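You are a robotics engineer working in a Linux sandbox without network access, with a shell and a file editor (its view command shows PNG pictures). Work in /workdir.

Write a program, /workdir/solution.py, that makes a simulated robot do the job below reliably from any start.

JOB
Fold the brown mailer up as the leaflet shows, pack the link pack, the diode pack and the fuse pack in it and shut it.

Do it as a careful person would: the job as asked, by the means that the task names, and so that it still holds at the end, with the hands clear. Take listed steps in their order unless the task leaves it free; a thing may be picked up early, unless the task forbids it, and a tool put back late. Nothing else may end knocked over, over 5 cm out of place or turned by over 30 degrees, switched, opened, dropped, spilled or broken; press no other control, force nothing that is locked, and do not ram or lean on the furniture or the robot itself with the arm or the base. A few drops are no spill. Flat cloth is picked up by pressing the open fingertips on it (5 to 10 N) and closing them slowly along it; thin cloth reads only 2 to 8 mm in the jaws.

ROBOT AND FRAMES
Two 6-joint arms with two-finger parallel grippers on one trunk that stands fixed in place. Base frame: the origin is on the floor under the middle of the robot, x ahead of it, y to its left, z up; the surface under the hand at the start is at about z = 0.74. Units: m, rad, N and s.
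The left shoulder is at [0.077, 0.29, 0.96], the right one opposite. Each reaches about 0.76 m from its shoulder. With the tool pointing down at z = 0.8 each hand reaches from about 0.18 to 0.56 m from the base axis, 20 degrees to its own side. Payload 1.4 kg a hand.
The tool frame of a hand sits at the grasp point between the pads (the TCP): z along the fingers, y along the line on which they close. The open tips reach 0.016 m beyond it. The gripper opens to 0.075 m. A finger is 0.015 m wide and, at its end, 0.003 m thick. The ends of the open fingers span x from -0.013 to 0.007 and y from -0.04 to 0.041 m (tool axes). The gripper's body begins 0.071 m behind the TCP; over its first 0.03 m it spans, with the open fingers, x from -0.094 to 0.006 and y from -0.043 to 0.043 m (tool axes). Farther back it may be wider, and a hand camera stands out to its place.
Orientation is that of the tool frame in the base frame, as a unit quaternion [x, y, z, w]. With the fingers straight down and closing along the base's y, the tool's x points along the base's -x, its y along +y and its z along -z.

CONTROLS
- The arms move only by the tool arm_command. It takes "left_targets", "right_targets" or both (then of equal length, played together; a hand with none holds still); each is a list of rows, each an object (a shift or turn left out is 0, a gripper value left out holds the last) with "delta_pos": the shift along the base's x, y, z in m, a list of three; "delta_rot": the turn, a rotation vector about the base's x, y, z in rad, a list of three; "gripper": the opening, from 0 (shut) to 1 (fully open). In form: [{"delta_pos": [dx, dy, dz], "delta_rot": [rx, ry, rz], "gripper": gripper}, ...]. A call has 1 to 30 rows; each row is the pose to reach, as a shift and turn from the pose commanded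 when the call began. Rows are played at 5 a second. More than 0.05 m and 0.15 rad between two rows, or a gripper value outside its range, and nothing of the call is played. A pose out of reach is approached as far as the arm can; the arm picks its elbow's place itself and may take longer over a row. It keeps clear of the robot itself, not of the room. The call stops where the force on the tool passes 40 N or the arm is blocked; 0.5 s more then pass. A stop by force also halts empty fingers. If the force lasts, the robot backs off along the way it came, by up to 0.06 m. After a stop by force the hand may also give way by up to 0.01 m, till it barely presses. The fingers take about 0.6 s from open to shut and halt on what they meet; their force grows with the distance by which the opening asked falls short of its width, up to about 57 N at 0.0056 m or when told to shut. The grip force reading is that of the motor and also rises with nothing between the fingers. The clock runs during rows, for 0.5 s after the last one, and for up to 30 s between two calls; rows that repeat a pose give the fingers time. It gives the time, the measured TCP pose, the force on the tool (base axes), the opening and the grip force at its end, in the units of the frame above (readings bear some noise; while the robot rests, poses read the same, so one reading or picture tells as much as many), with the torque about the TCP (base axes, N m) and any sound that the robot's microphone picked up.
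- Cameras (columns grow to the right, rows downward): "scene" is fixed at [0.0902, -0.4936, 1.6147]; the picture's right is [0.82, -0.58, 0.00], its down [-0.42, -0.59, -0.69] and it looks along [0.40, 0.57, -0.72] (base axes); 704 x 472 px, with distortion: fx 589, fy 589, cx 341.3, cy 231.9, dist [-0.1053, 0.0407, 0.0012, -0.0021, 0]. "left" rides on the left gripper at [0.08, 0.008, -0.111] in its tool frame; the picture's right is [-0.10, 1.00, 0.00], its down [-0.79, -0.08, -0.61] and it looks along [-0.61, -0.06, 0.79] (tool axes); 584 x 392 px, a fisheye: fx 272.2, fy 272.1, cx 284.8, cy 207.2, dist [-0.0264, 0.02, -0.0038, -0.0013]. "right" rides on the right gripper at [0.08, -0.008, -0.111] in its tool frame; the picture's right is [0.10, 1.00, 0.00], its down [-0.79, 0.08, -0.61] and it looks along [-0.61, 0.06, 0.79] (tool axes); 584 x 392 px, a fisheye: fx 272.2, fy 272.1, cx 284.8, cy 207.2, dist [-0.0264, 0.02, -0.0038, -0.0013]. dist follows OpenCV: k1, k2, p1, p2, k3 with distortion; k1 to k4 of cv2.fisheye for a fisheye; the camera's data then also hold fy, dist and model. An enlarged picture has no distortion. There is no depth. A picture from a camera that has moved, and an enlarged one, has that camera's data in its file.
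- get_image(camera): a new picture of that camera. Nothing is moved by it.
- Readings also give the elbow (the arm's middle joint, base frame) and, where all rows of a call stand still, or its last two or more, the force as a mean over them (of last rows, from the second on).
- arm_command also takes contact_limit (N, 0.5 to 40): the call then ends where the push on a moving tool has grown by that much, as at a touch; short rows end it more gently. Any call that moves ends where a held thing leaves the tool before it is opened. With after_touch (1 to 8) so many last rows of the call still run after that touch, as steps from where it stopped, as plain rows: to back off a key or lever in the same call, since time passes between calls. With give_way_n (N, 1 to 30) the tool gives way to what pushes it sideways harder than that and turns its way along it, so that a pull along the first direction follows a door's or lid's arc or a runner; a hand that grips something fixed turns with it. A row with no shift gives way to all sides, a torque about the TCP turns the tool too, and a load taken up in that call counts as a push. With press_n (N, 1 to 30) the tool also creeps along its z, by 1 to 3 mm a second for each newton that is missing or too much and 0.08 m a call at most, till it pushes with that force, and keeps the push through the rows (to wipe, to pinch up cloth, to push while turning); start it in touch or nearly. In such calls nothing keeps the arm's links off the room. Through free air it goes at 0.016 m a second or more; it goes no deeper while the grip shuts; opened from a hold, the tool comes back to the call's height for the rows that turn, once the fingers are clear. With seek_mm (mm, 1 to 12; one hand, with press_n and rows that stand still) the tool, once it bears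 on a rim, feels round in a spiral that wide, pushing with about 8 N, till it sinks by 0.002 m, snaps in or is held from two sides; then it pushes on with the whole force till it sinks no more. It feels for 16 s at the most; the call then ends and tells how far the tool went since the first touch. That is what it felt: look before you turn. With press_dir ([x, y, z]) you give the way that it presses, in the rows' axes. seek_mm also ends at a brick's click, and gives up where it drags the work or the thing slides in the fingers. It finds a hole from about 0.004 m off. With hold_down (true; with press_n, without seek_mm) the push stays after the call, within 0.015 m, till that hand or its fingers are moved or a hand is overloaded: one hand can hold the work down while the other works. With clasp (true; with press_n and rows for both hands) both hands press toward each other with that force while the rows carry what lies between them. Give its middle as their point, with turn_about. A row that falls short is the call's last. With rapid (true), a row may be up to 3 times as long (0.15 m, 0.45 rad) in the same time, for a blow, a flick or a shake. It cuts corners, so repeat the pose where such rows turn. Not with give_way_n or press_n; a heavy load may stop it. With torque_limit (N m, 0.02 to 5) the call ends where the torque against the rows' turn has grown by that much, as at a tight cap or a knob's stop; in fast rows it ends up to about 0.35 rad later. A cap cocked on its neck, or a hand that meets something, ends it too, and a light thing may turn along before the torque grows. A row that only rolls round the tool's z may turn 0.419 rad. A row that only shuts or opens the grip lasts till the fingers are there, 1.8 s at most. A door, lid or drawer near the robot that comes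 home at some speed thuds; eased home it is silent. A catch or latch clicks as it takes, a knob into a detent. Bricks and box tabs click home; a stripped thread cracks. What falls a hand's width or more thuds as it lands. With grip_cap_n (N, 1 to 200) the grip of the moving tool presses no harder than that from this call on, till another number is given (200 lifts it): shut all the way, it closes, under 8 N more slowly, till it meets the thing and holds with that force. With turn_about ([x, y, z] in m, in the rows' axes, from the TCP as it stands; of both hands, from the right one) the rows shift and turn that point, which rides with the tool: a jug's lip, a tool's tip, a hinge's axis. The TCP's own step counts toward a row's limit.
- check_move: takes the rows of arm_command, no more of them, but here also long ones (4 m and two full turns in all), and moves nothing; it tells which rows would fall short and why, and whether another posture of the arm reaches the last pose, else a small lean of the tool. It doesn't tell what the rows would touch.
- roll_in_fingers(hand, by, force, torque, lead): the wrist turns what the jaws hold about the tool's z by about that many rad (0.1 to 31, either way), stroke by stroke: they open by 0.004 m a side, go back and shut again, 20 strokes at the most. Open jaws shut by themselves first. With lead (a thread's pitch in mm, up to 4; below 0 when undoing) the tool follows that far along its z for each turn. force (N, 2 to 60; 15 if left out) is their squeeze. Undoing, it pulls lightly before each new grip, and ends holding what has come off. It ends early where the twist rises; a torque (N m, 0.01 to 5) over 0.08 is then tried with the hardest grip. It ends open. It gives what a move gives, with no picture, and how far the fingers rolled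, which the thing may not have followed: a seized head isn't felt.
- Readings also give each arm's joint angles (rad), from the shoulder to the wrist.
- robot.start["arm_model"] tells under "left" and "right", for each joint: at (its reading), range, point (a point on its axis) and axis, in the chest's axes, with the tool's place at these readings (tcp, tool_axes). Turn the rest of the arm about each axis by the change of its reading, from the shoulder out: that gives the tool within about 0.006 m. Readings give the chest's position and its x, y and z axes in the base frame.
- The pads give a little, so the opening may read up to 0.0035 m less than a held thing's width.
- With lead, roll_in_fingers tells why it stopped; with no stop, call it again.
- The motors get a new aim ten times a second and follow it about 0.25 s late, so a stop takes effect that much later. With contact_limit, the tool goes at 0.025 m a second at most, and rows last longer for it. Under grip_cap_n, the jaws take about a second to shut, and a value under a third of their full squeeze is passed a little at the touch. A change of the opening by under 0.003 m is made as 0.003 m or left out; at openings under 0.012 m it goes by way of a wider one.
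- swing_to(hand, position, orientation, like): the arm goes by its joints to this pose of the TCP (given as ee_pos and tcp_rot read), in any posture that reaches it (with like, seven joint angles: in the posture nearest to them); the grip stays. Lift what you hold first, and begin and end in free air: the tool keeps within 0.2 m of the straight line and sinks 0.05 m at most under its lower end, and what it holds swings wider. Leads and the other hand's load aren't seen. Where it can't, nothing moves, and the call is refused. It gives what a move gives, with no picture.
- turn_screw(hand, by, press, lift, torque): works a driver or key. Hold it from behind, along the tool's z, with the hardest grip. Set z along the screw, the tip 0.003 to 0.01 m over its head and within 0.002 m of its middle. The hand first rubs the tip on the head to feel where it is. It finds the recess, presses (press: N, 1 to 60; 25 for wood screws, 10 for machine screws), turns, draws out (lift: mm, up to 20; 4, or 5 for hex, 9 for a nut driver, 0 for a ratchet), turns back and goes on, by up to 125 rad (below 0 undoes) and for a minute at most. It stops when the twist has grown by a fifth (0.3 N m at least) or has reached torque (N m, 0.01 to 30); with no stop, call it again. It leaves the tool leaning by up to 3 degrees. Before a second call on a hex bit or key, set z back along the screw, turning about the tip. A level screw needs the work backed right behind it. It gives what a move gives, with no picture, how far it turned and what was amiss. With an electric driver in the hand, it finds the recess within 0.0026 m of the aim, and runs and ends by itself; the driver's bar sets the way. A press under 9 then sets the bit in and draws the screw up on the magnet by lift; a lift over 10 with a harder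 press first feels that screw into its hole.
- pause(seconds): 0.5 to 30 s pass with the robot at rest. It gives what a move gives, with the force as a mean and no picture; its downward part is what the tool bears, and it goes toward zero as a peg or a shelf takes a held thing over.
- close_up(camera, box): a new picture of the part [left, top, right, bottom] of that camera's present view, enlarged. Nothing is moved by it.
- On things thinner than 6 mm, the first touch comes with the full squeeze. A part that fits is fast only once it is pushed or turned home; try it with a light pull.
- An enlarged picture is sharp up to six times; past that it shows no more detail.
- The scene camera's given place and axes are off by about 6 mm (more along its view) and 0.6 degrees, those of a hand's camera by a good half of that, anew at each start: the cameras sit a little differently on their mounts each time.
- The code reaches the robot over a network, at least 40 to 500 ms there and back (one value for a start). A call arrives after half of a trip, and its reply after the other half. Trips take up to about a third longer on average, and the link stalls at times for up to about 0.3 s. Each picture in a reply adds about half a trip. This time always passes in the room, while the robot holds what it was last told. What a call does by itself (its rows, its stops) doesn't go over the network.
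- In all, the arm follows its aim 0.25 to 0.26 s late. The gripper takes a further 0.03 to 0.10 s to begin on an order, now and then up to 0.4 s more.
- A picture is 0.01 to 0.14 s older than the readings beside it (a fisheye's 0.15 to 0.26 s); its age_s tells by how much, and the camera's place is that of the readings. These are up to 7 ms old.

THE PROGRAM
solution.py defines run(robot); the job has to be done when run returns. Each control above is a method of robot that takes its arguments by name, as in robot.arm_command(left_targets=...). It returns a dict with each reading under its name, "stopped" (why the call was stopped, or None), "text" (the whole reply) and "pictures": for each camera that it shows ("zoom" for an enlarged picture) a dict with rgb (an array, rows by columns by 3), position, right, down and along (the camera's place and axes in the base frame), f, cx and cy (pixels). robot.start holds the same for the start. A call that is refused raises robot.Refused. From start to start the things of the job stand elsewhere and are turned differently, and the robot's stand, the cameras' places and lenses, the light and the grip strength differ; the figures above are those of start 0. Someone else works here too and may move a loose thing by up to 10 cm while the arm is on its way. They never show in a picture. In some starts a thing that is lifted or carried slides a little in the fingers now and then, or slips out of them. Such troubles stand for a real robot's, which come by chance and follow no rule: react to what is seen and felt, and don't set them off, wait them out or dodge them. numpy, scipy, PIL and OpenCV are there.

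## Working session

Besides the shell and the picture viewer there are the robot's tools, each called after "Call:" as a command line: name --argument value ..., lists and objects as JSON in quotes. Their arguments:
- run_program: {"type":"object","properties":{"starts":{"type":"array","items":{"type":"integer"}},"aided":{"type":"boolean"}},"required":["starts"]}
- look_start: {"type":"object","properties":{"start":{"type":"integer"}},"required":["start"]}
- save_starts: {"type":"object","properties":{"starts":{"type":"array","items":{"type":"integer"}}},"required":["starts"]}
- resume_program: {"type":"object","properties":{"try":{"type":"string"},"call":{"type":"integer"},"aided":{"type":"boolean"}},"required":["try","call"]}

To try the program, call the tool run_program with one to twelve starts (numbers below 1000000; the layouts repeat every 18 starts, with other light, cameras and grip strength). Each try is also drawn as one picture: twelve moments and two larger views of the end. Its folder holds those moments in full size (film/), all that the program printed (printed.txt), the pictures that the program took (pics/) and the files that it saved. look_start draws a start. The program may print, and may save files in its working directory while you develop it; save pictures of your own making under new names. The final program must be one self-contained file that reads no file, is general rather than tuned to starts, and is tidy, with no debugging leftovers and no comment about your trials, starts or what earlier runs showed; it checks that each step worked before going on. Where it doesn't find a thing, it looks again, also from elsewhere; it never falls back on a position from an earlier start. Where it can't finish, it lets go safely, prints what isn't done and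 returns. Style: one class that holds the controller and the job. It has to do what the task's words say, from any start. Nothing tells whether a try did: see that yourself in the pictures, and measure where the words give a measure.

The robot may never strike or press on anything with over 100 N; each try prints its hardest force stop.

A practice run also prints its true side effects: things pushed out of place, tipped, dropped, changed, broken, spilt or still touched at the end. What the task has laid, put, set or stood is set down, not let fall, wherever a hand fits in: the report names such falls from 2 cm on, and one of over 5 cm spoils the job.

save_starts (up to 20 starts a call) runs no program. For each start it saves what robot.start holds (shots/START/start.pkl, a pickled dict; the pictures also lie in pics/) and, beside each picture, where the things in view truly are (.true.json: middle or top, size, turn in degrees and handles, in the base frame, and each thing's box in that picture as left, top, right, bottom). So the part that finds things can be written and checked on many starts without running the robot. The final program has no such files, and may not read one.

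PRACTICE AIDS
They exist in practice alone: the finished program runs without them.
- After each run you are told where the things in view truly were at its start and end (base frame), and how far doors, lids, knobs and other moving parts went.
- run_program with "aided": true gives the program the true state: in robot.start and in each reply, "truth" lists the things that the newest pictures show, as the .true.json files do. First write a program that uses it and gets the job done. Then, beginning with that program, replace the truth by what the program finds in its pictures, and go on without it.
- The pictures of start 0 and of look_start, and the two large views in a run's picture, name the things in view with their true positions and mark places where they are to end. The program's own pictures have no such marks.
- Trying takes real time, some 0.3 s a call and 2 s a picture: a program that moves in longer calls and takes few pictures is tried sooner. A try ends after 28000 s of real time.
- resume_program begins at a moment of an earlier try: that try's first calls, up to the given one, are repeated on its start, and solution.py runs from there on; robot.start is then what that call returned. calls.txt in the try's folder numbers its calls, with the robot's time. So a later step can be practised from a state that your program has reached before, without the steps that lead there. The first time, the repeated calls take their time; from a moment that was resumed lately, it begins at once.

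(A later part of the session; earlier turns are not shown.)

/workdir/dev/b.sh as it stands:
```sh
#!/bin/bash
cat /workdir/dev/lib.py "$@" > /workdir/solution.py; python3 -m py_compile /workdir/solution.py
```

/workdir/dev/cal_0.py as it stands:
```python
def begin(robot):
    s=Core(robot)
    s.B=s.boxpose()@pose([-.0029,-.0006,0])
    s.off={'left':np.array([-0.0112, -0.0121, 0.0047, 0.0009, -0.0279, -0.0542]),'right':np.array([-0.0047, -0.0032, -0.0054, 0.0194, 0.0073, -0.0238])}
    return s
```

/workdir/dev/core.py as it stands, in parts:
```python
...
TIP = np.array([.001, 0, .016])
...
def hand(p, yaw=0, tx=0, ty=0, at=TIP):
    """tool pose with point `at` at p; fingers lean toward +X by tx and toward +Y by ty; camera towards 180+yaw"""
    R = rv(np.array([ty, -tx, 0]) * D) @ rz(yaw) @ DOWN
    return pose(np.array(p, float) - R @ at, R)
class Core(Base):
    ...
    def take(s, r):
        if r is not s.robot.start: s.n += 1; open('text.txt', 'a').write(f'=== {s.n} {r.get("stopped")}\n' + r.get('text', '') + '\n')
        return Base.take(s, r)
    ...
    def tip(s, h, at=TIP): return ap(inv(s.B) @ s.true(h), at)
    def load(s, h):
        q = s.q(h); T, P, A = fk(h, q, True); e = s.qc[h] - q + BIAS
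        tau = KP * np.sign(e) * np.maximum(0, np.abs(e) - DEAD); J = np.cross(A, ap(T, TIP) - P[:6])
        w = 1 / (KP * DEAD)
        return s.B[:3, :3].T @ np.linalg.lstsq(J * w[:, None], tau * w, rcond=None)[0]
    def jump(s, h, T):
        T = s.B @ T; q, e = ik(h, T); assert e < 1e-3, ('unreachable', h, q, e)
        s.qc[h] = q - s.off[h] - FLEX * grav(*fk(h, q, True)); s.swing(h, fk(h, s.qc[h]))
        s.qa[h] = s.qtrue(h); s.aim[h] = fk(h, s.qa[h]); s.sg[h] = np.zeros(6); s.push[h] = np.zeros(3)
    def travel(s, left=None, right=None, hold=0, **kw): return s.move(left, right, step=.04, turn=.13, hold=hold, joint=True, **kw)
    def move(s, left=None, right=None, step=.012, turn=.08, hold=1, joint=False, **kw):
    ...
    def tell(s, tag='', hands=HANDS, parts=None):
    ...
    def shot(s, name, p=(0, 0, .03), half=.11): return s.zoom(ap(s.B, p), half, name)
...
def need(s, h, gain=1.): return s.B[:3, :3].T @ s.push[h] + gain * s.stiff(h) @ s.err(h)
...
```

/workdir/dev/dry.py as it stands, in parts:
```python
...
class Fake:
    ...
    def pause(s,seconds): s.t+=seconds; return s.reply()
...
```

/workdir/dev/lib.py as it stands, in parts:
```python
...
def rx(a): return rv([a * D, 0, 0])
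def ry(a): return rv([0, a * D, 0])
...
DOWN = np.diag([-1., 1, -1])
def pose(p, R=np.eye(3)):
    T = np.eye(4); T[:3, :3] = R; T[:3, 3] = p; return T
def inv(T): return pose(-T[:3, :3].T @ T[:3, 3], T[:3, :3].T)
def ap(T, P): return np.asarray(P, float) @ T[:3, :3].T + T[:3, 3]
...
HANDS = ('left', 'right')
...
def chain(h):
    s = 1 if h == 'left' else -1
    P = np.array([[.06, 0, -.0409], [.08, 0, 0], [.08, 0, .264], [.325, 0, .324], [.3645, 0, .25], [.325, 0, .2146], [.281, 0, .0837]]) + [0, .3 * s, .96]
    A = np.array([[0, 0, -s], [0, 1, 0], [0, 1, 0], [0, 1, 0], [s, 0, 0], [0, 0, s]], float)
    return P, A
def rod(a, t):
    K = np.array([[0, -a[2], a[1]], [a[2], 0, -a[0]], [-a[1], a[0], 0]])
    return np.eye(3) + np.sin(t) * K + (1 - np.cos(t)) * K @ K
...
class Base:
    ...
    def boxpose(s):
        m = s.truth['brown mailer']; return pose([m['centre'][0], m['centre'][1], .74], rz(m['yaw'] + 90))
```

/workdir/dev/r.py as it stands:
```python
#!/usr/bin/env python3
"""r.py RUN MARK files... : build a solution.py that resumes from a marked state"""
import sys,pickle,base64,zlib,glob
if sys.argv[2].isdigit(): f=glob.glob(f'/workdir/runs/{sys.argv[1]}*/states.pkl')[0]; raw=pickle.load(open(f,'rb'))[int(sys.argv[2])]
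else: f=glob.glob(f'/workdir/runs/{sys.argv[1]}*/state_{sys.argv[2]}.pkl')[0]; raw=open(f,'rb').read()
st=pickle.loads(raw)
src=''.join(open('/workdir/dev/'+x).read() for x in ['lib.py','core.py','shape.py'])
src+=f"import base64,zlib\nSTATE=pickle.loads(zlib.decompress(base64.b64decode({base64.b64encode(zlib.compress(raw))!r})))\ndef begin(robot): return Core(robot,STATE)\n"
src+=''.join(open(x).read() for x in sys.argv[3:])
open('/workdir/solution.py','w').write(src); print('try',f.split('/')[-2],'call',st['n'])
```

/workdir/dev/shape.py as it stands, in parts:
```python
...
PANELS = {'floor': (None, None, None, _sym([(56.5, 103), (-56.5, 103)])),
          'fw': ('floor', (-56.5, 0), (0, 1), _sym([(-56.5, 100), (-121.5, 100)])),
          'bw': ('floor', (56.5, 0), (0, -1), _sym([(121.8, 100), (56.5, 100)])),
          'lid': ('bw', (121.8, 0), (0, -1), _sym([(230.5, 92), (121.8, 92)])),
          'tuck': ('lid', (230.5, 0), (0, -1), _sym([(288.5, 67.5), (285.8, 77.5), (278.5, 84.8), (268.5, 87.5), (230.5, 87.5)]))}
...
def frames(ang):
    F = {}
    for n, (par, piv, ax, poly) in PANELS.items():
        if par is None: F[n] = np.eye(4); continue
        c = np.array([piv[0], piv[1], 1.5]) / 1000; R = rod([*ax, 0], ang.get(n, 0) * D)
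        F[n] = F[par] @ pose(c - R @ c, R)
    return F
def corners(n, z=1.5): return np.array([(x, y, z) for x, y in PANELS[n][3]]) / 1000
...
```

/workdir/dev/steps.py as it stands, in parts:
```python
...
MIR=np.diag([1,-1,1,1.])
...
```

View /workdir/pics/lay.png

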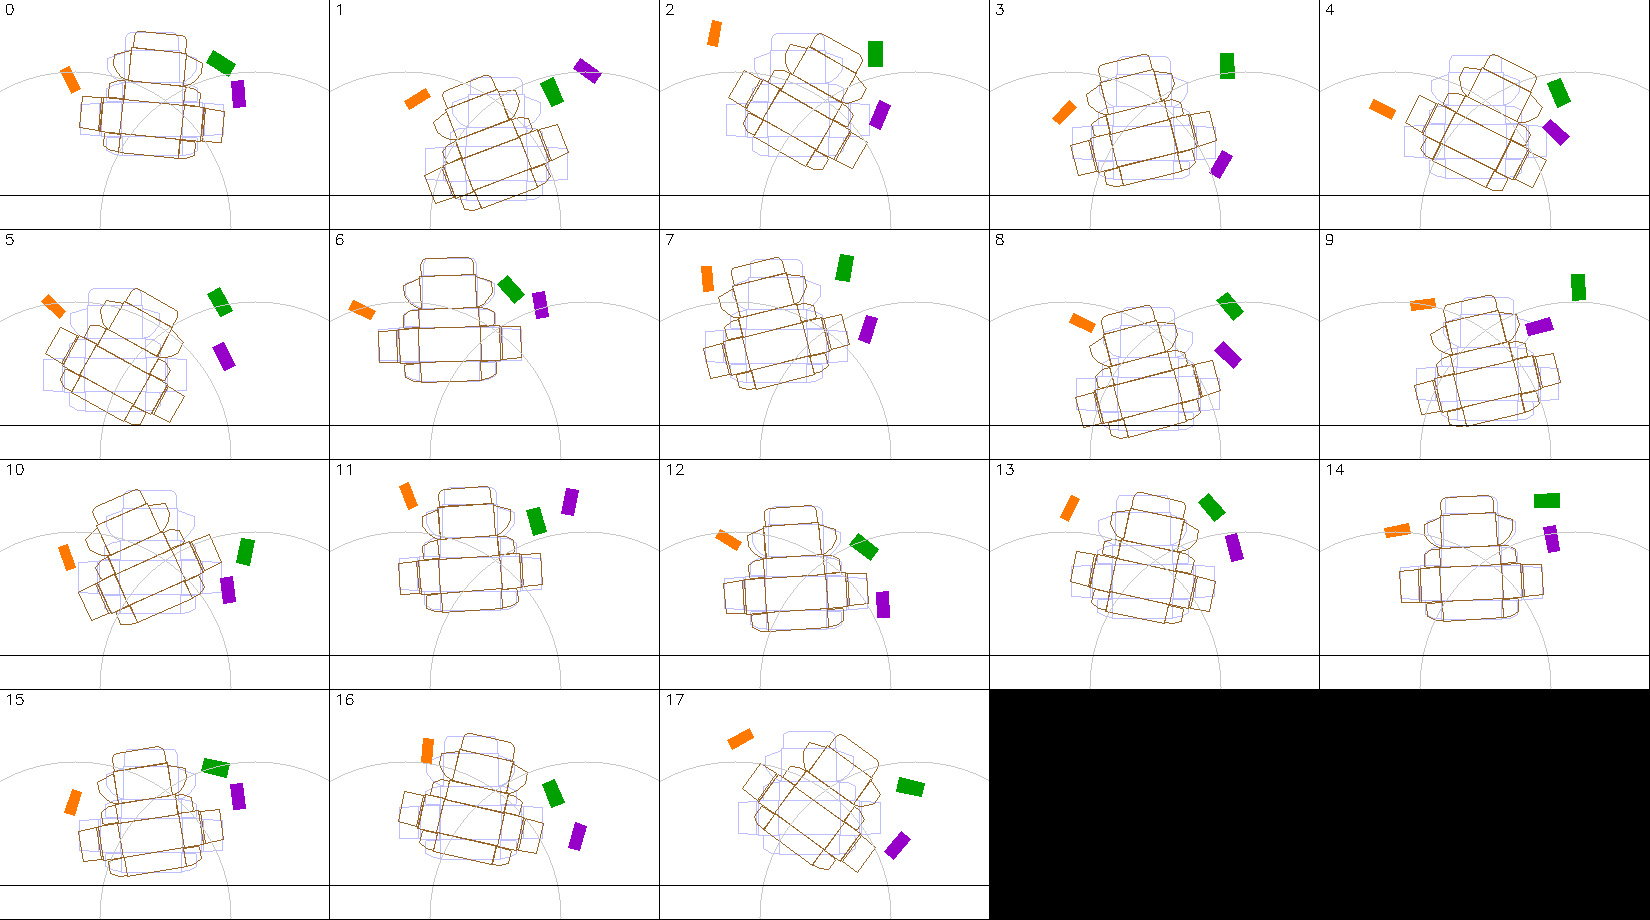

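```bash
cd /workdir; cat > dev/chain.py <<'EOF'
Z=np.array([0,0,1.]); MIR=np.diag([1,-1,1,1.]); K={'left':1,'right':-1}
def real(s): return type(s.robot).__name__!='Fake'
def up(T,z): return pose([0,0,z])@T
def back(T,d): return T@pose([0,0,-d])
def sided(h,T): return T if h=='right' else MIR@T@MIR
def face(F,x,y,ang,flip=1):
    z=np.array([np.cos(ang*D),np.sin(ang*D),0]); yy=np.array([0,0,flip]); R=np.c_[np.cross(yy,z),yy,z]
    return F@pose(np.array([x,y,1.5])/1000-R@TIP,R)
def fix(s): s.B=s.boxpose()@pose([-.0012,0,0])
def here(s,h): return inv(s.B)@s.aim[h]
def soft(T,g=None,d=(0,0,1)): return [(pose(np.array(d)*z)@T,g) for z in(.012,.007,.003,0)]
def finger(w,sides=(1,-1)):
    z=np.linspace(.016,-.052,35); L=[-.052,-.035,-.01,.016]; x=np.interp(z,L,[-.085,-.05,-.027,-.005]); t=np.interp(z,L,[.026,.018,.007,.003])
    return np.vstack([np.c_[.007+u*(x-.007),k*(w/2+v*t),z] for k in sides for u in(0,.25,.5,.75,1) for v in(0,1)])
def against(T,F,n,w=0,sides=(1,-1)):
    X=ap(inv(F[n])@T,finger(w,sides)); poly=corners(n)[:,:2].astype(np.float32)
    m=np.array([cv2.pointPolygonTest(poly*1000,(float(p[0]*1000),float(p[1]*1000)),False)>=0 for p in X])
    return pose(-F[n][:3,2]*X[m,2].max())@T
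def ground(T,w=0,z=.003): return up(T,z-ap(T,finger(w))[:,2].min())
def across(p,ty,tx,at=TIP):
    R=rx(ty)@ry(-tx)@DOWN; return pose(np.array(p,float)-R@at,R)
def now(s,n): return s.truth[{'fw':'front wall','bw':'back wall','lid':'lid','tuck':'tuck flap'}.get(n) or {'l':'left ','r':'right '}[n[0]]+{'fe':'front ear','be':'back ear','ow':'outer wall','wt':'wall top','iw':'inner wall','lw':'lid wing'}[n[1:]]]['now']
def check(s,**lim):
    if real(s) and any(now(s,n)<v for n,v in lim.items()): print('CHECK FAILED',lim); raise SystemExit
def drag(s,x,y):
    X=inv(s.B)@pose([x,y,.74]); H={h:hand([0,k*.135,.003],0,10,-k*10) for h,k in K.items()}
    for h in HANDS: s.jump(h,up(H[h],.08))
    s.move(**{h:[(up(H[h],.008),0),(up(H[h],.004),0),(H[h],0,[0,0,-2]),(H[h],0,[0,0,-6])] for h in HANDS},step=.015,hold=0)
    f={h:(X@H[h]-H[h])[:3,3] for h in HANDS}; f={h:2.4*f[h]/np.linalg.norm(f[h])-6*Z for h in HANDS}
    s.move(**{h:[(H[h],0,f[h]),(X@H[h],0,f[h]),(X@H[h],0,-6*Z),(X@H[h],0,0*Z),(up(X@H[h],.05),0)] for h in HANDS},step=.008); s.tell('dragged')
    if not real(s): s.truth['brown mailer'].update(centre=[x,y,.741],yaw=-90)
    fix(s)
def pinch(s,jobs,rho,gap=.01):
    J={}
    for h,(P,out,width,yaw,tx,ty) in jobs.items():
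        P=np.array(P); out=np.array(out); J[h]=dict(P=P,out=out,axis=np.cross(out,Z),side=-np.sign(hand(P,yaw,tx,ty)[:3,1]@out),edge=P@out+width,o=(yaw,tx,ty))
    toe=lambda h,w:np.array([.001,J[h]['side']*(w/2+.001),.016])
    def G(h,a,w):
        j=J[h]; R=rod(j['axis'],a*D); return pose(j['P']-R@j['P'],R)@hand(j['P'],*j['o'],toe(h,w))
    def go(f,**kw): s.move(**{h:f(h) for h in J},**kw)
    s.travel(**{h:(up(G(h,4,.075),.04),1) for h in J}); go(lambda h:up(G(h,4,.075),.008),hold=0)
    go(lambda h:[(G(h,4,.075),1,[0,0,-2])]*2+[(G(h,4,.075),1,[0,0,-14])],step=.004,hold=0); s.tell('press',J)
    for h,j in J.items():
        if real(s): j['P'][:2]=s.tip(h,toe(h,.075))[:2]
        j['w']=min(.075,j['edge']+gap-j['P']@j['out']-.001)
    go(lambda h:[(G(h,4,J[h]['w']),J[h]['w']/.075)]*2+[(G(h,-2.5,J[h]['w']),J[h]['w']/.075,[0,0,-22])],grip_cap_n=20)
    go(lambda h:(G(h,-2.5,J[h]['edge']-J[h]['P']@J[h]['out']),0),hold=4,grip_cap_n=10); s.tell('shut',J)
    w={h:s.r[h+'_grip_width'] for h in J}
    go(lambda h:[(G(h,a,w[h]),0) for a in np.linspace(0,rho,5)],turn=.08,hold=3); s.tell('roll',J)
    go(lambda h:[(G(h,rho,.075),1)]*4+[(G(h,rho,.075),1,[0,0,0]),(up(back(G(h,rho,.075),.02),.035),1)],hold=0,step=.02); s.tell('rest',J)
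def hold(s,h,T,F=15,g=0):
    s.move(**{h:[(up(T,.03),g),(up(T,.008),g),(up(T,.004),g),(T,g,[0,0,-2]),(T,g,[0,0,-F])]},step=.02,hold=0,grip_cap_n=20); s.tell('hold',[h])
def unhold(s,h,more=()):
    T=here(s,h); s.move(**{h:[(T,None,[0,0,0]),up(T,.085)]+list(more)},step=.03,turn=.13,hold=0)
def frontwall(s,a0=17):
    w=.045; at=np.array([.001,w/2,.016]); g=w/.075; h='right'
    def P(a,d=0):
        tx=np.interp(a,[17,65,110],[20,20,0]); F=frames({'fw':a})['fw']
        T=hand(ap(F,[-.1215,-.062,0]),90,tx,32,at)@pose([0,0,np.interp(a,[17,30],[.012,.016])]) if a<90-tx else hand(ap(F,[-.1065,-.055,0]),90,tx,32,at)
        return pose([-d,0,0])@T
    f=lambda a:ry(a)@[0,0,1.4+.021*a]+(ry(70)@[0,0,1.5] if a<60 else 0)
    H=hand([.040,.045,.003],-90,0,-36); s.held=('fw','rfe')
    s.travel(right=(up(P(a0,.014),.06),g),left=(up(H,.06),.3)); hold(s,'left',H,F=25,g=.3)
    s.move(right=soft(P(a0,.014),g),step=.02,hold=0)
    s.move(right=[(P(a),g,f(a)) for a in(a0,30,45,60,75,90,105,120)],step=.007,hold=0); s.tell('p120',[h]); cur=120
    for a in (137,151,151):
        F=ry(a-cur)@s.need(h)+ry(a)@[0,0,.08*(a-cur)]; F*=min(1,13/np.linalg.norm(F))
        s.move(right=(P(a),g,F),step=.006); cur=a
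    s.take(s.robot.pause(seconds=10)); s.tell('held',[h])
    s.move(right=[(P(a),g,f(a)*k) for a,k in((135,.6),(120,.4),(100,.1),(75,0))]+[(up(back(P(75),.04),.01),g)],step=.015,hold=0); s.tell('free',[h]); s.ang.update(fw=88,lfe=-14,rfe=-14); s.held=()
def FW(t): return pose([-.0565,0,.345*np.sin(t*D)],ry(.7*t))@hand([0,.06,.046],-90,0,-30)
def lidgrip(h,a,g=0,x=162,y=83,ang=122): return sided(h,face(frames({'bw':a,'rlw':g})['rlw'],x,-y,ang))
def backwall(s):
    h='right'; W=lambda a,g,ang=90:lidgrip(h,a,g,178,112,ang); t=17
    T=face(frames({'bw':8,'lid':-13,'rlw':32})['rlw'],178,-112,80); T=ground(pose([-.002,-.118,0]-(ap(T,[.001,0,.016])-[.178,0,0])*[1,1,0])@T,.06,.006)
    s.held=('fw',); s.travel(right=(pose([0,-.06,.06])@T,.8)); unhold(s,'left',[(up(FW(0),.05),.6),(FW(0),.6)])
    s.move(left=(FW(0),0),hold=3,grip_cap_n=200); s.tell('grip',['left']); s.held=tuple(PANELS)
    s.move(left=[FW(5),FW(t)],right=[pose([0,-.06,.03])@T,pose([0,-.055,.005])@T],step=.015); s.tell('lifted',['left'])
    s.move(right=T,step=.015,hold=0); s.tell('fork',[h])
    s.move(left=FW(0),right=W(20,26,86),step=.015); s.move(right=(W(20,26,86),0),hold=3,grip_cap_n=200); s.tell('grip')
    if real(s) and s.r['right_grip_width']<.0005: raise SystemExit
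    H=hand([-.008,-.015,.003],-90,12,-25); s.ang.update(bw=20,rlw=26); s.held=('rlw',)
    s.move(left=[(FW(0),.3)]*3+[(up(FW(0),.045),.3),(up(H,.085),0)],step=.025,hold=0); hold(s,'left',H,F=20); fix(s)
    f=lambda a:ry(-a)@[-.5,0,.7+.012*a]; s.ang['bw']=76
    s.move(right=[(W(a,g,an),0,f(a)) for a,g,an in((35,24,87),(55,19,88),(76,13,90))],step=.012); s.tell('a76',[h]); s.held=('rlw','lid'); s.ang['rlw']=5
    s.move(right=[(W(76,13),.2)]*2+[(lidgrip(h,79,10,168,95,110),.2),(lidgrip(h,80,8),.2),(lidgrip(h,80,0),.2)],step=.012); s.tell('deep',[h])
    s.move(right=(lidgrip(h,80),0),hold=3,grip_cap_n=200); s.move(right=(lidgrip(h,82),0,[-2,0,-11])); s.tell('press',[h]); s.ang.update(bw=82,rlw=0)
    s.held=('floor',); unhold(s,'left',[hand([-.04,.2,.12],-60,10,-25)]); s.tell('alone',[h]); s.held=('rlw','lid'); s.ang['bw']=120
    s.move(right=[(lidgrip(h,a),0,[x,0,-12]) for a,x in((100,-1.5),(120,0))],step=.008,hold=12); s.tell('a120',[h])
    s.move(right=(lidgrip(h,86),0,[-.5,0,-11]),step=.012); s.tell('a86',[h]); s.ang['bw']=86; s.held=(); fix(s)
def earpose(h,wall,t):
    k=K[h]; n=h[0]+wall[0]+'e'; I=lambda *v:np.interp(t,[0,45,100,140],v); F=frames({wall:87,n:t})
    p=ap(F[n],[(.0565+.014)*(1 if wall=='bw' else -1),k*.138,0])
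    T=hand(p,-k*I(90,80,76,80),I(-2,5,8,0),-k*I(35,40,43,48)) if wall=='fw' else hand(p,k*I(20,32,42,45),I(2,21,32,40),-k*I(43,42,40,38))
    return against(T,F,n),F[n][:3,2]
def ear(s,h,wall,top=140):
    P=lambda t:earpose(h,wall,t)[0]; f=lambda t:earpose(h,wall,t)[1]*(.4+.007*t); k=K[h]; n=h[0]+wall[0]+'e'
    S=P(-36 if wall=='fw' else -24); S=[pose([0,k*.025,.045])@S,S] if wall=='fw' else [pose([-.01,k*.06,.04])@S,pose([0,k*.04,.015])@S,S]
    s.travel(**{h:(S[0],0)}); s.held=(n,); s.move(**{h:S[1:]},step=.025,hold=0)
    s.move(**{h:[(P(t),0,f(t)) for t in np.linspace(-10,top,10)]},step=.008,turn=.12,hold=12); s.tell('ear',[h]); s.ang[n]=80
    s.move(**{h:[(P(t),0,f(t)*u) for t,u in((120,.4),(95,0),(70,0))]+[pose([0,k*.06,.06])@P(70)]},step=.02,turn=.14,hold=0); s.tell('rest',[h]); s.held=()
def takelid(s,h,V=11):
    T=lidgrip(h,86); s.travel(**{h:[(pose([-.04,0,0])@back(T,.11),.6),back(T,.1)]}); s.held=(h[0]+'lw','lid')
    s.move(**{h:[back(T,.02),T]},step=.025,hold=0); s.move(**{h:(T,0)},hold=3,grip_cap_n=200); s.tell('lid',[h])
    o=HANDS[h=='left']; U=here(s,o); s.held=('llw','rlw','lid')
    s.move(**{h:(T,0,[0,0,-V]),o:(U,0,[0,0,0])},hold=0)
    s.move(**{o:[(U,.5)]*3+[(back(U,.1),.5)]},step=.025,hold=0); s.tell('swap'); s.held=()
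def vee(h,phi,psi,r,ty,tx,w=None,X=-.006):
    k=K[h]; c=h[0]; F=frames({c+'ow':phi,c+'wt':(psi-phi)/2-5,c+'iw':(psi-phi)/2+5})
    B=ap(F[c+'iw'],[X,k*(.175+r),0]); w=(.1047-k*B[1])/np.cos(ty*D) if w is None else w
    T=across(B,-k*ty,tx,np.array([.001,-k*w/2,.016])); f=F[c+'iw'][:3,2]*np.clip((psi-phi-20)/40,0,2.5)
    return T,min(1,w/.075),f+[0,-k*(3.5 if phi>=90 else 0)*min(1,(psi-170)/50),0]
def side(s,h,tx=30):
    k=K[h]; c=h[0]; X=-.006
    G=lambda y,z,ty=52:ground(across([X,k*y,0],-k*ty,tx*.4),0,z)
    def P(phi,psi,r,ty,w,f):
        F=frames({c+'ow':phi,c+'wt':(psi-phi-20)*.5,c+'iw':(psi-phi+20)*.5})
        T=across(ap(F[c+'iw'],[X,k*(.175+r),0]),-k*ty,tx*np.interp(psi,[30,80],[.4,1]),np.array([.001,-k*w/2,.016]))
        return against(T,F,c+'iw',w,(-k,)),w/.075,F[c+'iw'][:3,2]*f+[0,-k*.5,0]
    s.travel(**{h:[(G(.262,.07,40),0),(G(.258,.03),0)]}); s.held=(c+'ow',c+'wt',c+'iw'); s.move(**{h:soft(G(.25,.006),0)},step=.02,hold=0)
    s.move(**{h:[(G(.222,.006),0,[0,-k*.8,.5])]+[P(*a) for a in((10,38,.047,52,0,.5),(24,58,.045,48,0,.8),(40,82,.044,42,0,1.1),(58,106,.042,36,.04,1.3))]},step=.01,hold=0); s.tell('106',[h])
    s.move(**{h:[P(*a) for a in((76,130,.042,30,.075,1.3),(88,152,.043,26,.075,1.5))]},step=.01); s.tell('152',[h]); s.shot('v150',(0,k*.05,.04),.14)
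    s.move(**{h:[vee(h,90,185,.043,25,tx)]},step=.007); s.tell('185',[h])
    s.move(**{h:[vee(h,*a) for a in((90,205,.043,22,tx),(90,230,.044,15,tx))]},step=.007); s.tell('230',[h])
    s.move(**{h:[vee(h,*a) for a in((90,245,.045,8,tx),(90,255,.045,4,tx))]},step=.008); s.tell('255',[h])
    T=vee(h,90,270,.045,0,tx)[0]; s.move(**{h:(T,0,[0,0,0])},hold=6,grip_cap_n=30); s.tell('squeeze',[h]); print([l for l in s.last['text'].split('\n') if 'click' in l or 'sound' in l])
    s.move(**{h:[(T,.5)]*4+[(back(T,.07),.5)]},step=.025); s.tell('free',[h]); s.shot('side',(0,k*.05,.04),.14); s.ang.update({c+'ow':90,c+'wt':90,c+'iw':90}); s.held=()
EOF
cat > dev/e26.py <<'EOF'
def main(robot):
    s=begin(robot); s.ang={}; s.held=()
    drag(s,.375,.045); s.held=('liw','riw','low','row','lwt','rwt')
    pinch(s,{h:([-.008,k*.171,.003],[0,k,0],.0665,0,10,0) for h,k in K.items()},48); fix(s); check(s,riw=12,liw=12); s.ang.update(liw=20,riw=20); s.held=('fw','floor')
    s.travel(left=hand([0,.2,.12],-40,10,-20)); pinch(s,{'right':([-.052,-.06,.003],[-1,0,0],.069,90,0,20)},44); fix(s); check(s,fw=12)
    frontwall(s); check(s,fw=75); fix(s); backwall(s); check(s,bw=70)
    ear(s,'left','bw'); ear(s,'left','fw'); s.shot('ears',(0,0,.05),.2); fix(s)
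    takelid(s,'left'); fix(s)
    ear(s,'right','bw'); ear(s,'right','fw'); s.shot('ears2',(0,0,.05),.2); fix(s); check(s,fw=70,rfe=60,rbe=60)
    side(s,'right')
EOF
dev/b.sh dev/core.py dev/shape.py dev/cal_0.py dev/chain.py dev/e26.py && time python3 dev/dry.py 0
```

```text
  !! aimed gap 1 call 10 row 14/15
  !! arm gap 5 t=22.4
  !! arm gap 1 t=23.2
  !! arm gap 1 t=23.6
  !! aimed gap 1 call 11 row 13/14
  !! arm gap 7 t=25.2
  !! arm gap 2 t=26.0
  !! arm gap 4 t=26.8
  !! arm gap 2 t=27.2
  !! aimed gap 8 call 12 row 0/10
  .. near left call 37 /12 {'fw': (0, 7)}
  .. near right call 38 /14 {'riw': (3, 11)}
  .. near right call 39 /12 {'riw': (3, 1)}
  .. near left call 42 /16 {'fw': (0, 1)}
  .. near left call 52 /23 {'liw': (0, 22)}
  .. near right call 68 /23 {'riw': (0, 22)}
  .. near right call 78 /4 {'rfe': (4, 3)}
  .. near right call 79 /3 {'rfe': (-1, 2)}
  .. near right call 80 /1 {'rfe': (-1, 0)}
[]
dry ok, t= 222
real	0m14.181s
user	0m13.749s
sys	0m0.265s
```

```bash
cd /workdir; python3 - <<'EOF'
s=open('dev/chain.py').read()
s=s.replace("H=hand([-.008,-.015,.003],-90,12,-25)","H=hand([-.008,0,.003],-90,10,-16)")
s=s.replace("((35,24,87),(55,19,88),(76,13,90))","((35,24,88),(55,19,92),(76,13,97))").replace("[(W(76,13),.2)]*2","[(W(76,13,97),.2)]*2")
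s=s.replace("hand(p,k*I(20,32,42,45),I(2,21,32,40),-k*I(43,42,40,38))","hand(p,k*I(20,32,40,40),I(2,21,32,37),-k*I(43,42,39,35))")
open('dev/chain.py','w').write(s)
s=open('dev/e26.py').read()
s=s.replace("    pinch(s,{h:([-.008,k*.171,.003],[0,k,0],.0665,0,10,0) for h,k in K.items()},48); fix(s);","    for h,k in K.items():\n        pinch(s,{h:([-.008,k*.171,.003],[0,k,0],.0665,0,10,0)},48); fix(s)\n        if k>0: s.travel(left=hand([0,.2,.12],-40,10,-20))\n   ")
s=s.replace("s.travel(left=hand([0,.2,.12],-40,10,-20)); pinch(s,{'right'","pinch(s,{'right'")
s=s.replace("drag(s,.375,.045);","drag(s,.375,.045); s.travel(right=hand([0,-.2,.08],0,10,10));")
open('dev/e26.py','w').write(s)
EOF
dev/b.sh dev/core.py dev/shape.py dev/cal_0.py dev/chain.py dev/e26.py && time python3 dev/dry.py 0
```

```text
  .. near left call 45 /12 {'fw': (6, 7)}
  .. near left call 50 /15 {'fw': (6, 0)}
  .. near left call 55 /20 {'llw': (6, 19)}
  .. near left call 60 /23 {'liw': (0, 22)}
  .. near right call 71 /20 {'rlw': (6, 19)}
  .. near right call 76 /23 {'riw': (0, 22)}
  .. near right call 86 /4 {'rfe': (4, 3)}
  .. near right call 87 /3 {'rfe': (-1, 2)}
  .. near right call 88 /1 {'rfe': (-1, 0)}
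[]
dry ok, t= 239
real	0m14.132s
user	0m14.079s
sys	0m0.140s
```

```bash
cd /workdir; python3 - <<'EOF'
s=open('dev/chain.py').read()
s=s.replace("hand(p,k*I(20,32,40,40),I(2,21,32,37),-k*I(43,42,39,35))","hand(p,k*I(20,32,42,45),I(2,21,32,39),-k*I(43,42,40,38))")
s=s.replace("I(-2,5,8,0),-k*I(35,40,43,48))","I(-2,5,8,2),-k*I(35,40,42,43))")
open('dev/chain.py','w').write(s)
EOF
dev/b.sh dev/core.py dev/shape.py dev/cal_0.py dev/chain.py dev/e26.py && python3 dev/dry.py 0
```

```text
  .. near left call 45 /12 {'fw': (6, 7)}
  .. near left call 50 /15 {'fw': (6, 0)}
  .. near right call 86 /4 {'rfe': (4, 3)}
  .. near right call 87 /3 {'rfe': (-1, 2)}
  .. near right call 88 /1 {'rfe': (-1, 0)}
[]
dry ok, t= 239
```

Call:
run_program --starts '[0]' --aided true

```text
start 0: the program ran to its end; ended at 129 s after 47 calls; force stops 1, the hardest at 40 N; side effects: mailer is still touched; mailer right dust is still touched; picture: runs/039_start0/film.png
truly, at the start (base frame, m): brown mailer middle [0.42, 0.045, 0.741], turned -96.0 degrees; link pack middle [0.505, -0.244, 0.748], turned 4.0 degrees; brown mailer inside top [0.424, 0.045, 0.743], turned -96.0 degrees; diode pack middle [0.607, -0.185, 0.748], turned 57.0 degrees; fuse pack middle [0.552, 0.317, 0.748], turned -154.0 degrees; brown mailer left front ear middle [0.346, 0.178, 0.741], turned to -0.0 degrees (shut 90.0, open 0.0); brown mailer front wall middle [0.332, 0.054, 0.741], turned to 0.0 degrees (shut 90.0, open 0.0); brown mailer left outer wall middle [0.434, 0.181, 0.741], turned to -0.0 degrees (shut 90.0, open 0.0); brown mailer left wall top middle [0.438, 0.216, 0.741], turned to 0.0 degrees (shut 90.0, open 0.0); brown mailer left inner wall middle [0.441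, 0.251, 0.741], turned to 0.0 degrees (shut 90.0, open 0.0); brown mailer right front ear middle [0.321, -0.07, 0.741], turned to -0.0 degrees (shut 90.0, open 0.0); two-stud strip middle [0.36, -0.405, 0.745], turned -5.0 degrees; brown mailer left back ear middle [0.52, 0.161, 0.741], turned to 0.0 degrees (shut 90.0, open 0.0); brown mailer back wall middle [0.509, 0.036, 0.741], turned to -0.0 degrees (shut 90.0, open 0.0); brown mailer right outer wall middle [0.407, -0.09, 0.741], turned to -0.0 degrees (shut 90.0, open 0.0); three-stud strip middle [0.4, -0.35, 0.745], turned 1.0 degrees
truly, at the end (base frame, m): brown mailer middle [0.391, 0.051, 0.742], turned -89.0 degrees; link pack middle [0.505, -0.244, 0.748], turned 4.0 degrees; brown mailer inside top [0.395, 0.051, 0.743], turned -89.0 degrees; diode pack middle [0.607, -0.185, 0.748], turned 57.0 degrees; fuse pack middle [0.552, 0.317, 0.748], turned -154.0 degrees; brown mailer right lid wing middle [0.504, -0.057, 0.85], turned to 38.2 degrees (shut 90.0, open 0.0); brown mailer front wall middle [0.333, 0.049, 0.774], turned to 87.3 degrees (shut 90.0, open 0.0); brown mailer back wall middle [0.467, 0.053, 0.768], turned to 53.7 degrees (shut 90.0, open 0.0); brown mailer right back ear middle [0.469, -0.072, 0.767], turned to 0.0 degrees (shut 90.0, open 0.0); brown mailer right outer wall middle [0.395, -0.085, 0.742], turned to 0.1 degrees (shut 90.0, open 0.0); brown mailer right front ear middle [0.331, -0.075, 0.772], turned to -13.4 degrees (shut 90.0, open 0.0); brown mailer lid middle [0.514, 0.054, 0.842], turned to 5.8 degrees (shut 90.0, open 0.0); brown mailer left outer wall middle [0.388, 0.187, 0.742], turned to 0.2 degrees (shut 90.0, open 0.0); brown mailer left front ear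 middle [0.324, 0.173, 0.772], turned to -13.4 degrees (shut 90.0, open 0.0); brown mailer left back ear middle [0.463, 0.178, 0.767], turned to 0.6 degrees (shut 90.0, open 0.0); brown mailer right wall top middle [0.396, -0.121, 0.742], turned to -1.0 degrees (shut 90.0, open 0.0)
truly, parts that move: brown mailer left front ear turns from 90 (shut) to 0 (open) degrees: -0 at the start, -28.4 to 0.1 on the way, -13.4 at the end; brown mailer front wall turns from 90 (shut) to 0 (open) degrees: 0 at the start, 0 to 147.3 on the way, 87.3 at the end; brown mailer left outer wall turns from 90 (shut) to 0 (open) degrees: -0 at the start, -0.1 to 0.3 on the way, 0.2 at the end; brown mailer left wall top turns from 90 (shut) to 0 (open) degrees: 0 at the start, -0.3 to 1.2 on the way, 0.7 at the end; brown mailer left inner wall turns from 90 (shut) to 0 (open) degrees: 0 at the start, 0 to 49.7 on the way, 20.9 at the end; brown mailer right front ear turns from 90 (shut) to 0 (open) degrees: -0 at the start, -28.4 to -0 on the way, -13.4 at the end; brown mailer left back ear turns from 90 (shut) to 0 (open) degrees: 0 at the start, 0 to 0.6 on the way, 0.6 at the end; brown mailer back wall turns from 90 (shut) to 0 (open) degrees: -0 at the start, -0.1 to 60.8 on the way, 53.7 at the end
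3],1,t0 lwt=1 liw=21 rwt=1 riw=50
#20 rest r tip=[-13.6 -178.7 76.4] e=[0.9 3.6 -3.4] F=[-0.4 -0.2 0.5] w=74.9,0.0 box=[-1 -3],1,t0 lwt=1 liw=21 rwt=-1 riw=21
#23 press r tip=[-94. -61.6 6.8] e=[-3.5 -1.6 1.1] F=[-0.1 1.9 -13.4] w=74.6,0.1 box=[1 0],0,t0 lwt=1 liw=21 rwt=-1 riw=21
#25 shut r tip=[-97. -66.1 -0.6] e=[-7.8 -4.9 -2.1] F=[0.3 0.7 -17.9] w=66.6,11.2 box=[-1 -1],0,t0 lwt=1 liw=21 rwt=-1 riw=21
#26 roll r tip=[-82.5 -66.2 22.2] e=[-2.2 -5. -4.6] F=[3.4 1.5 -14.7] w=60.5,8.5 box=[0 -1],0,t0 fw=46 lwt=1 liw=21 rwt=-1 riw=21
#27 rest r tip=[-66.5 -65.8 74.4] e=[3.7 2.3 -3.9] F=[-0.2 -0.6 0.9] w=74.9,0.1 box=[21 -1],0,t9 fw=20 lwt=1 liw=21 rwt=-1 riw=21
#29 hold l tip=[30.8 45.6 -3. ] e=[-9.2 0.6 -6. ] F=[0.6 -0.9 -22.7] w=24.0,0.1 box=[-6 -2],-1,t0 fw=20 lwt=1 liw=21 lbe=1 llw=1
#31 p120 r tip=[-23.7 -58.8 38.7] e=[-13.4 -3.8 -6.9] F=[2.3 -2.2 4.8] w=45.4,2.4 box=[-6 -2],-1,t0 fw=120 lwt=1 lbe=1 rwt=-1
#35 held r tip=[-6.4 -60.1 23.1] e=[-15.4 -5.1 -4. ] F=[10.6 4. -10. ] w=46.1,5.7 box=[-5 -2],-1,t0 lfe=-28 fw=147 lwt=1 rfe=-28 lbe=1 rwt=-1
#36 free r tip=[-57.8 -72. 103.7] e=[1.6 5.6 6.1] F=[-1.2 -1.6 1.5] w=45.1,0.0 box=[-5 -2],-1,t0 lfe=-13 fw=88 lwt=1 liw=21 rfe=-13 lbe=1 llw=1
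#39 grip l tip=[-58.4 60.2 43.1] e=[-1.9 0.2 -2.9] F=[0. 0. 0.] w=2.6,57.0 box=[1 0],0,t0 lfe=-13 fw=90 lwt=1 liw=21 rfe=-13 lbe=1
#40 lifted l tip=[-45.3 61.4 143.6] e=[1.7 1.4 -2.3] F=[-0.2 -0.1 0.7] w=2.6,56.6 box=[3 -1],0,t18 lfe=-13 fw=83 lwt=1 liw=21 lbe=1 bw=1 riw=20
#41 fork r tip=[171.5 -116.9 35.4] e=[-4.5 1.1 1.5] F=[1.1 0.6 0. ] w=60.2,0.1 box=[2 -1],0,t18 lfe=-13 fw=83 lwt=1 liw=21 lbe=1 bw=1 lid=1
#43 grip l tip=[-63.4 64.3 43.2] e=[-6.9 4.3 -2.8] F=[0.7 -0.9 -1.8] w=2.6,57.5 r tip=[170.5 -114.7 46.9] e=[2.8 -4.7 -4.4] F=[-0.3 1. 0.2] w=2.2,57.1 box=[-3 6],2,t1 lfe=-13 fw=93 lwt=1 liw=21 lbe=1 bw=7 lid=11 rlw=28
#45 hold l tip=[-17.8 0.5 0.6] e=[-9.8 0.5 -2.4] F=[1.7 0.2 -19. ] w=0.0,44.1 box=[-7 8],3,t0 lfe=-13 fw=88 rfe=-13 lbe=1 bw=12 lid=6 rlw=27
#46 a76 r tip=[91.6 -128.6 116.9] e=[10.1 -17.1 -3.6] F=[-1. 7. 0.2] w=2.2,56.8 box=[1 1],0,t0 lfe=-13 fw=88 rfe=-13 lbe=1 bw=61 lid=12 rwt=-1 rlw=18
STOPPED stopped in row 6 (left hand): the force on the tool passed its limit at 40 N (the readings are from after the stop); the commanded pose is now the measured one
#47 STOP l tip=[-4.5 -6.7 5.7] e=[0. 0. 0.] F=[0. 0. 0.] w=0.0,0.0 r tip=[96.7 -117. 111.1] e=[0. 0. 0.] F=[0. 0. 0.] w=14.1,0.7 box=[0 3],1,t0 lfe=-13 fw=87 rfe=-13 lbe=1 bw=54 lid=6 rwt=-1 rlw=38
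```

```bash
cd /workdir; ls runs/039_start0/film; sed -n 1,12p runs/039_start0/printed.txt | cut -c1-200; sed -n 20,30p runs/039_start0/calls.txt; python3 - <<'EOF'
import pickle,numpy as np
S=pickle.load(open('/workdir/runs/039_start0/states.pkl','rb'))
for n in(26,27,28):
    s=pickle.loads(S[n]); print(n,[(k,t['centre'],t.get('tilt'),t.get('now')) for k,t in s['truth'].items() if k in('brown mailer','front wall')], s['r']['right_ee_pos'])
EOF
```

```text
00_0s.png
01_11s.png
02_18s.png
03_30s.png
04_43s.png
05_55s.png
06_62s.png
07_74s.png
08_94s.png
09_108s.png
10_114s.png
11_129s.png
#4 dragged l tip=[-54.3 131.6 54.5] e=[1.7 1.5 1.5] F=[0. 0. 0.] w=0.0,43.9 r tip=[-27.6 -138.7 54. ] e=[0.1 -0.3 1. ] F=[-0.2 -0.1 0.6] w=0.0,40.6 box=[-28 -2],4,t0
#8 press l tip=[-12.2 212.1 4.2] e=[-4.2 2.6 -1.5] F=[0.4 0.7 -12.5] w=74.6,0.0 box=[1 0],0,t0
#10 shut l tip=[-12.7 211.4 -0.4] e=[-0.6 4.8 -2. ] F=[0.2 -0.7 -17.9] w=63.4,13.5 box=[0 5],-1,t0
#11 roll l tip=[-12.4 197.1 23.7] e=[-0.3 1.6 -3.6] F=[0.6 -3.1 -15.1] w=59.2,7.1 box=[0 5],-1,t0 liw=50
#12 rest l tip=[-11.7 183.4 79. ] e=[3.9 -1.4 -0.8] F=[-0.6 -0.3 0.6] w=74.9,0.1 box=[0 1],-1,t0 lwt=1 liw=21
#16 press r tip=[-11.1 -209.5 4.2] e=[-3.1 -0.1 -1.5] F=[0.5 -0. -13.3] w=74.6,0.0 box=[1 0],0,t0 lwt=1 liw=21
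#18 shut r tip=[-20.5 -211.4 0. ] e=[-9.5 -6.1 -1.5] F=[-0.2 0.7 -15.7] w=68.8,11.1 box=[0 -3],1,t0 lwt=1 liw=21
#19 roll r tip=[-20.3 -197.6 23.7] e=[-9.2 -2.8 -5.6] F=[2.5 3.5 -14.9] w=62.4,9.7 box=[-1 -3],1,t0 lwt=1 liw=21 rwt=1 riw=50
#20 rest r tip=[-13.6 -178.7 76.4] e=[0.9 3.6 -3.4] F=[-0.4 -0.2 0.5] w=74.9,0.0 box=[-1 -3],1,t0 lwt=1 liw=21 rwt=-1 riw=21
#23 press r tip=[-94. -61.6 6.8] e=[-3.5 -1.6 1.1] F=[-0.1 1.9 -13.4] w=74.6,0.1 box=[1 0],0,t0 lwt=1 liw=21 rwt=-1 riw=21
#25 shut r tip=[-97. -66.1 -0.6] e=[-7.8 -4.9 -2.1] F=[0.3 0.7 -17.9] w=66.6,11.2 box=[-1 -1],0,t0 lwt=1 liw=21 rwt=-1 riw=21
#26 roll r tip=[-82.5 -66.2 22.2] e=[-2.2 -5. -4.6] F=[3.4 1.5 -14.7] w=60.5,8.5 box=[0 -1],0,t0 fw=46 lwt=1 liw=21 rwt=-1 riw=21
20 46.1 s arm_command
21 50.0 s arm_command
22 51.3 s arm_command
23 53.5 s arm_command
24 55.2 s arm_command
25 57.7 s arm_command
26 62.2 s arm_command
27 65.6 s arm_command
28 69.0 s arm_command
29 72.2 s arm_command
30 74.1 s arm_command
26 [('brown mailer', [0.385, 0.043, 0.741], 0, None), ('front wall', [0.306, 0.046, 0.765], None, 46.2)] [0.3124, -0.0193, 0.7746]
27 [('brown mailer', [0.406, 0.042, 0.772], 9, None), ('front wall', [0.321, 0.047, 0.793], None, 19.8)] [0.3279, -0.021, 0.8282]
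28 [('brown mailer', [0.399, 0.04, 0.742], 0, None), ('front wall', [0.312, 0.045, 0.752], None, 19.6)] [0.2891, -0.0111, 0.8368]
```

```bash
cd /workdir; python3 - <<'EOF'
s=open('dev/chain.py').read()
s=s.replace("go(lambda h:[(G(h,rho,.075),1)]*4+[(G(h,rho,.075),1,[0,0,0]),(up(back(G(h,rho,.075),.02),.035),1)],hold=0,step=.02)",
"go(lambda h:[(G(h,rho,.075),1,[0,0,-10])]*3+[(G(h,30,.075),1,[0,0,0]),(up(G(h,24,.075),.006),1),(up(G(h,24,.075),.045),1)],hold=0,step=.02)")
a=s.index("def backwall(s):"); b=s.index("def earpose")
s=s[:a]+'''def backwall(s):
    h='right'; W=lambda a,g,ang=100:lidgrip(h,a,g,178,110,ang); t=17
    T=face(frames({'bw':8,'lid':-13,'rlw':32})['rlw'],178,-112,80); T=ground(pose([-.002,-.114,0]-(ap(T,[.001,0,.016])-[.178,0,0])*[1,1,0])@T,.06,.006)
    s.held=('fw',); s.travel(right=(pose([0,-.06,.06])@T,.8)); unhold(s,'left',[(up(FW(0),.05),.6),(FW(0),.6)])
    s.move(left=(FW(0),0),hold=3,grip_cap_n=200); s.tell('grip',['left']); s.held=tuple(PANELS)
    s.move(left=[FW(5),FW(t)],right=[pose([0,-.06,.03])@T,pose([0,-.055,.005])@T],step=.015); s.tell('lifted',['left'])
    s.move(right=T,step=.015,hold=0); s.tell('fork',[h])
    s.move(left=[FW(t*.5),FW(0)],right=[W(12,27,86),W(27,22)],step=.015); s.move(right=(W(27,22),0),hold=3,grip_cap_n=200); s.tell('grip')
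    if real(s) and s.r['right_grip_width']<.0005: raise SystemExit
    H=hand([-.008,0,.003],-90,10,-16); s.ang.update(bw=20,rlw=26); s.held=('rlw',)
    s.move(left=[(FW(0),.3)]*3+[(up(FW(0),.045),.3),(up(H,.085),0)],step=.025,hold=0); hold(s,'left',H,F=16); fix(s)
    p=s.tip(h); y=1000*(-p[1]-.092)/np.cos(22*D)+92; x=121.8+1000*np.hypot(p[0]-.0565,p[2])-65.3; print('grip at',x,y)
    if not real(s): x,y=178,110
    W=lambda a,g:lidgrip(h,a,g,x,y,100); f=lambda a:ry(-a)@[-.5,0,.7+.012*a]; s.ang['bw']=80
    s.move(right=[(W(a,g),0,f(a)) for a,g in((40,20),(60,15),(80,8))]+[(W(82,7),0,[-2,0,-8])],step=.012); s.tell('a82',[h]); s.ang['rlw']=7
    s.held=('floor',); unhold(s,'left',[hand([-.04,.2,.12],-60,10,-25)]); s.held=('rlw',)
    s.move(right=(W(86,4),0,[-1.5,0,-8])); s.tell('a86',[h]); s.ang['bw']=86; s.held=(); fix(s)
'''+s[b:]
open('dev/chain.py','w').write(s)
EOF
cat > dev/e27.py <<'EOF'
def main(robot):
    s=begin(robot); fix(s); backwall(s); check(s,bw=70)
    takelid(s,'left'); fix(s)
    ear(s,'right','bw'); ear(s,'right','fw'); s.shot('ears',(0,0,.05),.2); fix(s)
    takelid(s,'right'); fix(s)
    ear(s,'left','bw'); ear(s,'left','fw'); s.shot('ears2',(0,0,.05),.2); fix(s); check(s,fw=70,lfe=60,lbe=60)
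    side(s,'left')
EOF
python3 dev/r.py 039 36 dev/chain.py dev/e27.py && python3 dev/dry.py 0
```

```text
try 039_start0 call 36
grip at 178.82826017216883 109.84490836982434
[]
dry ok, t= 138
```

```bash
cd /workdir; sed -i 's/s=begin(robot); fix(s); backwall/s=begin(robot); s.ang.update(fw=88,lfe=-14,rfe=-14); fix(s); backwall/' dev/e27.py; python3 dev/r.py 039 36 dev/chain.py dev/e27.py && python3 dev/dry.py 0
```

```text
try 039_start0 call 36
  .. near left call 45 /11 {'fw': (6, 6)}
grip at 178.82826017216883 109.84490836982434
  .. near left call 47 /14 {'fw': (6, 1)}
  .. near left call 87 /4 {'lfe': (4, 3)}
  .. near left call 88 /3 {'lfe': (-1, 2)}
  .. near left call 89 /1 {'lfe': (-1, 0)}
[]
dry ok, t= 138
```

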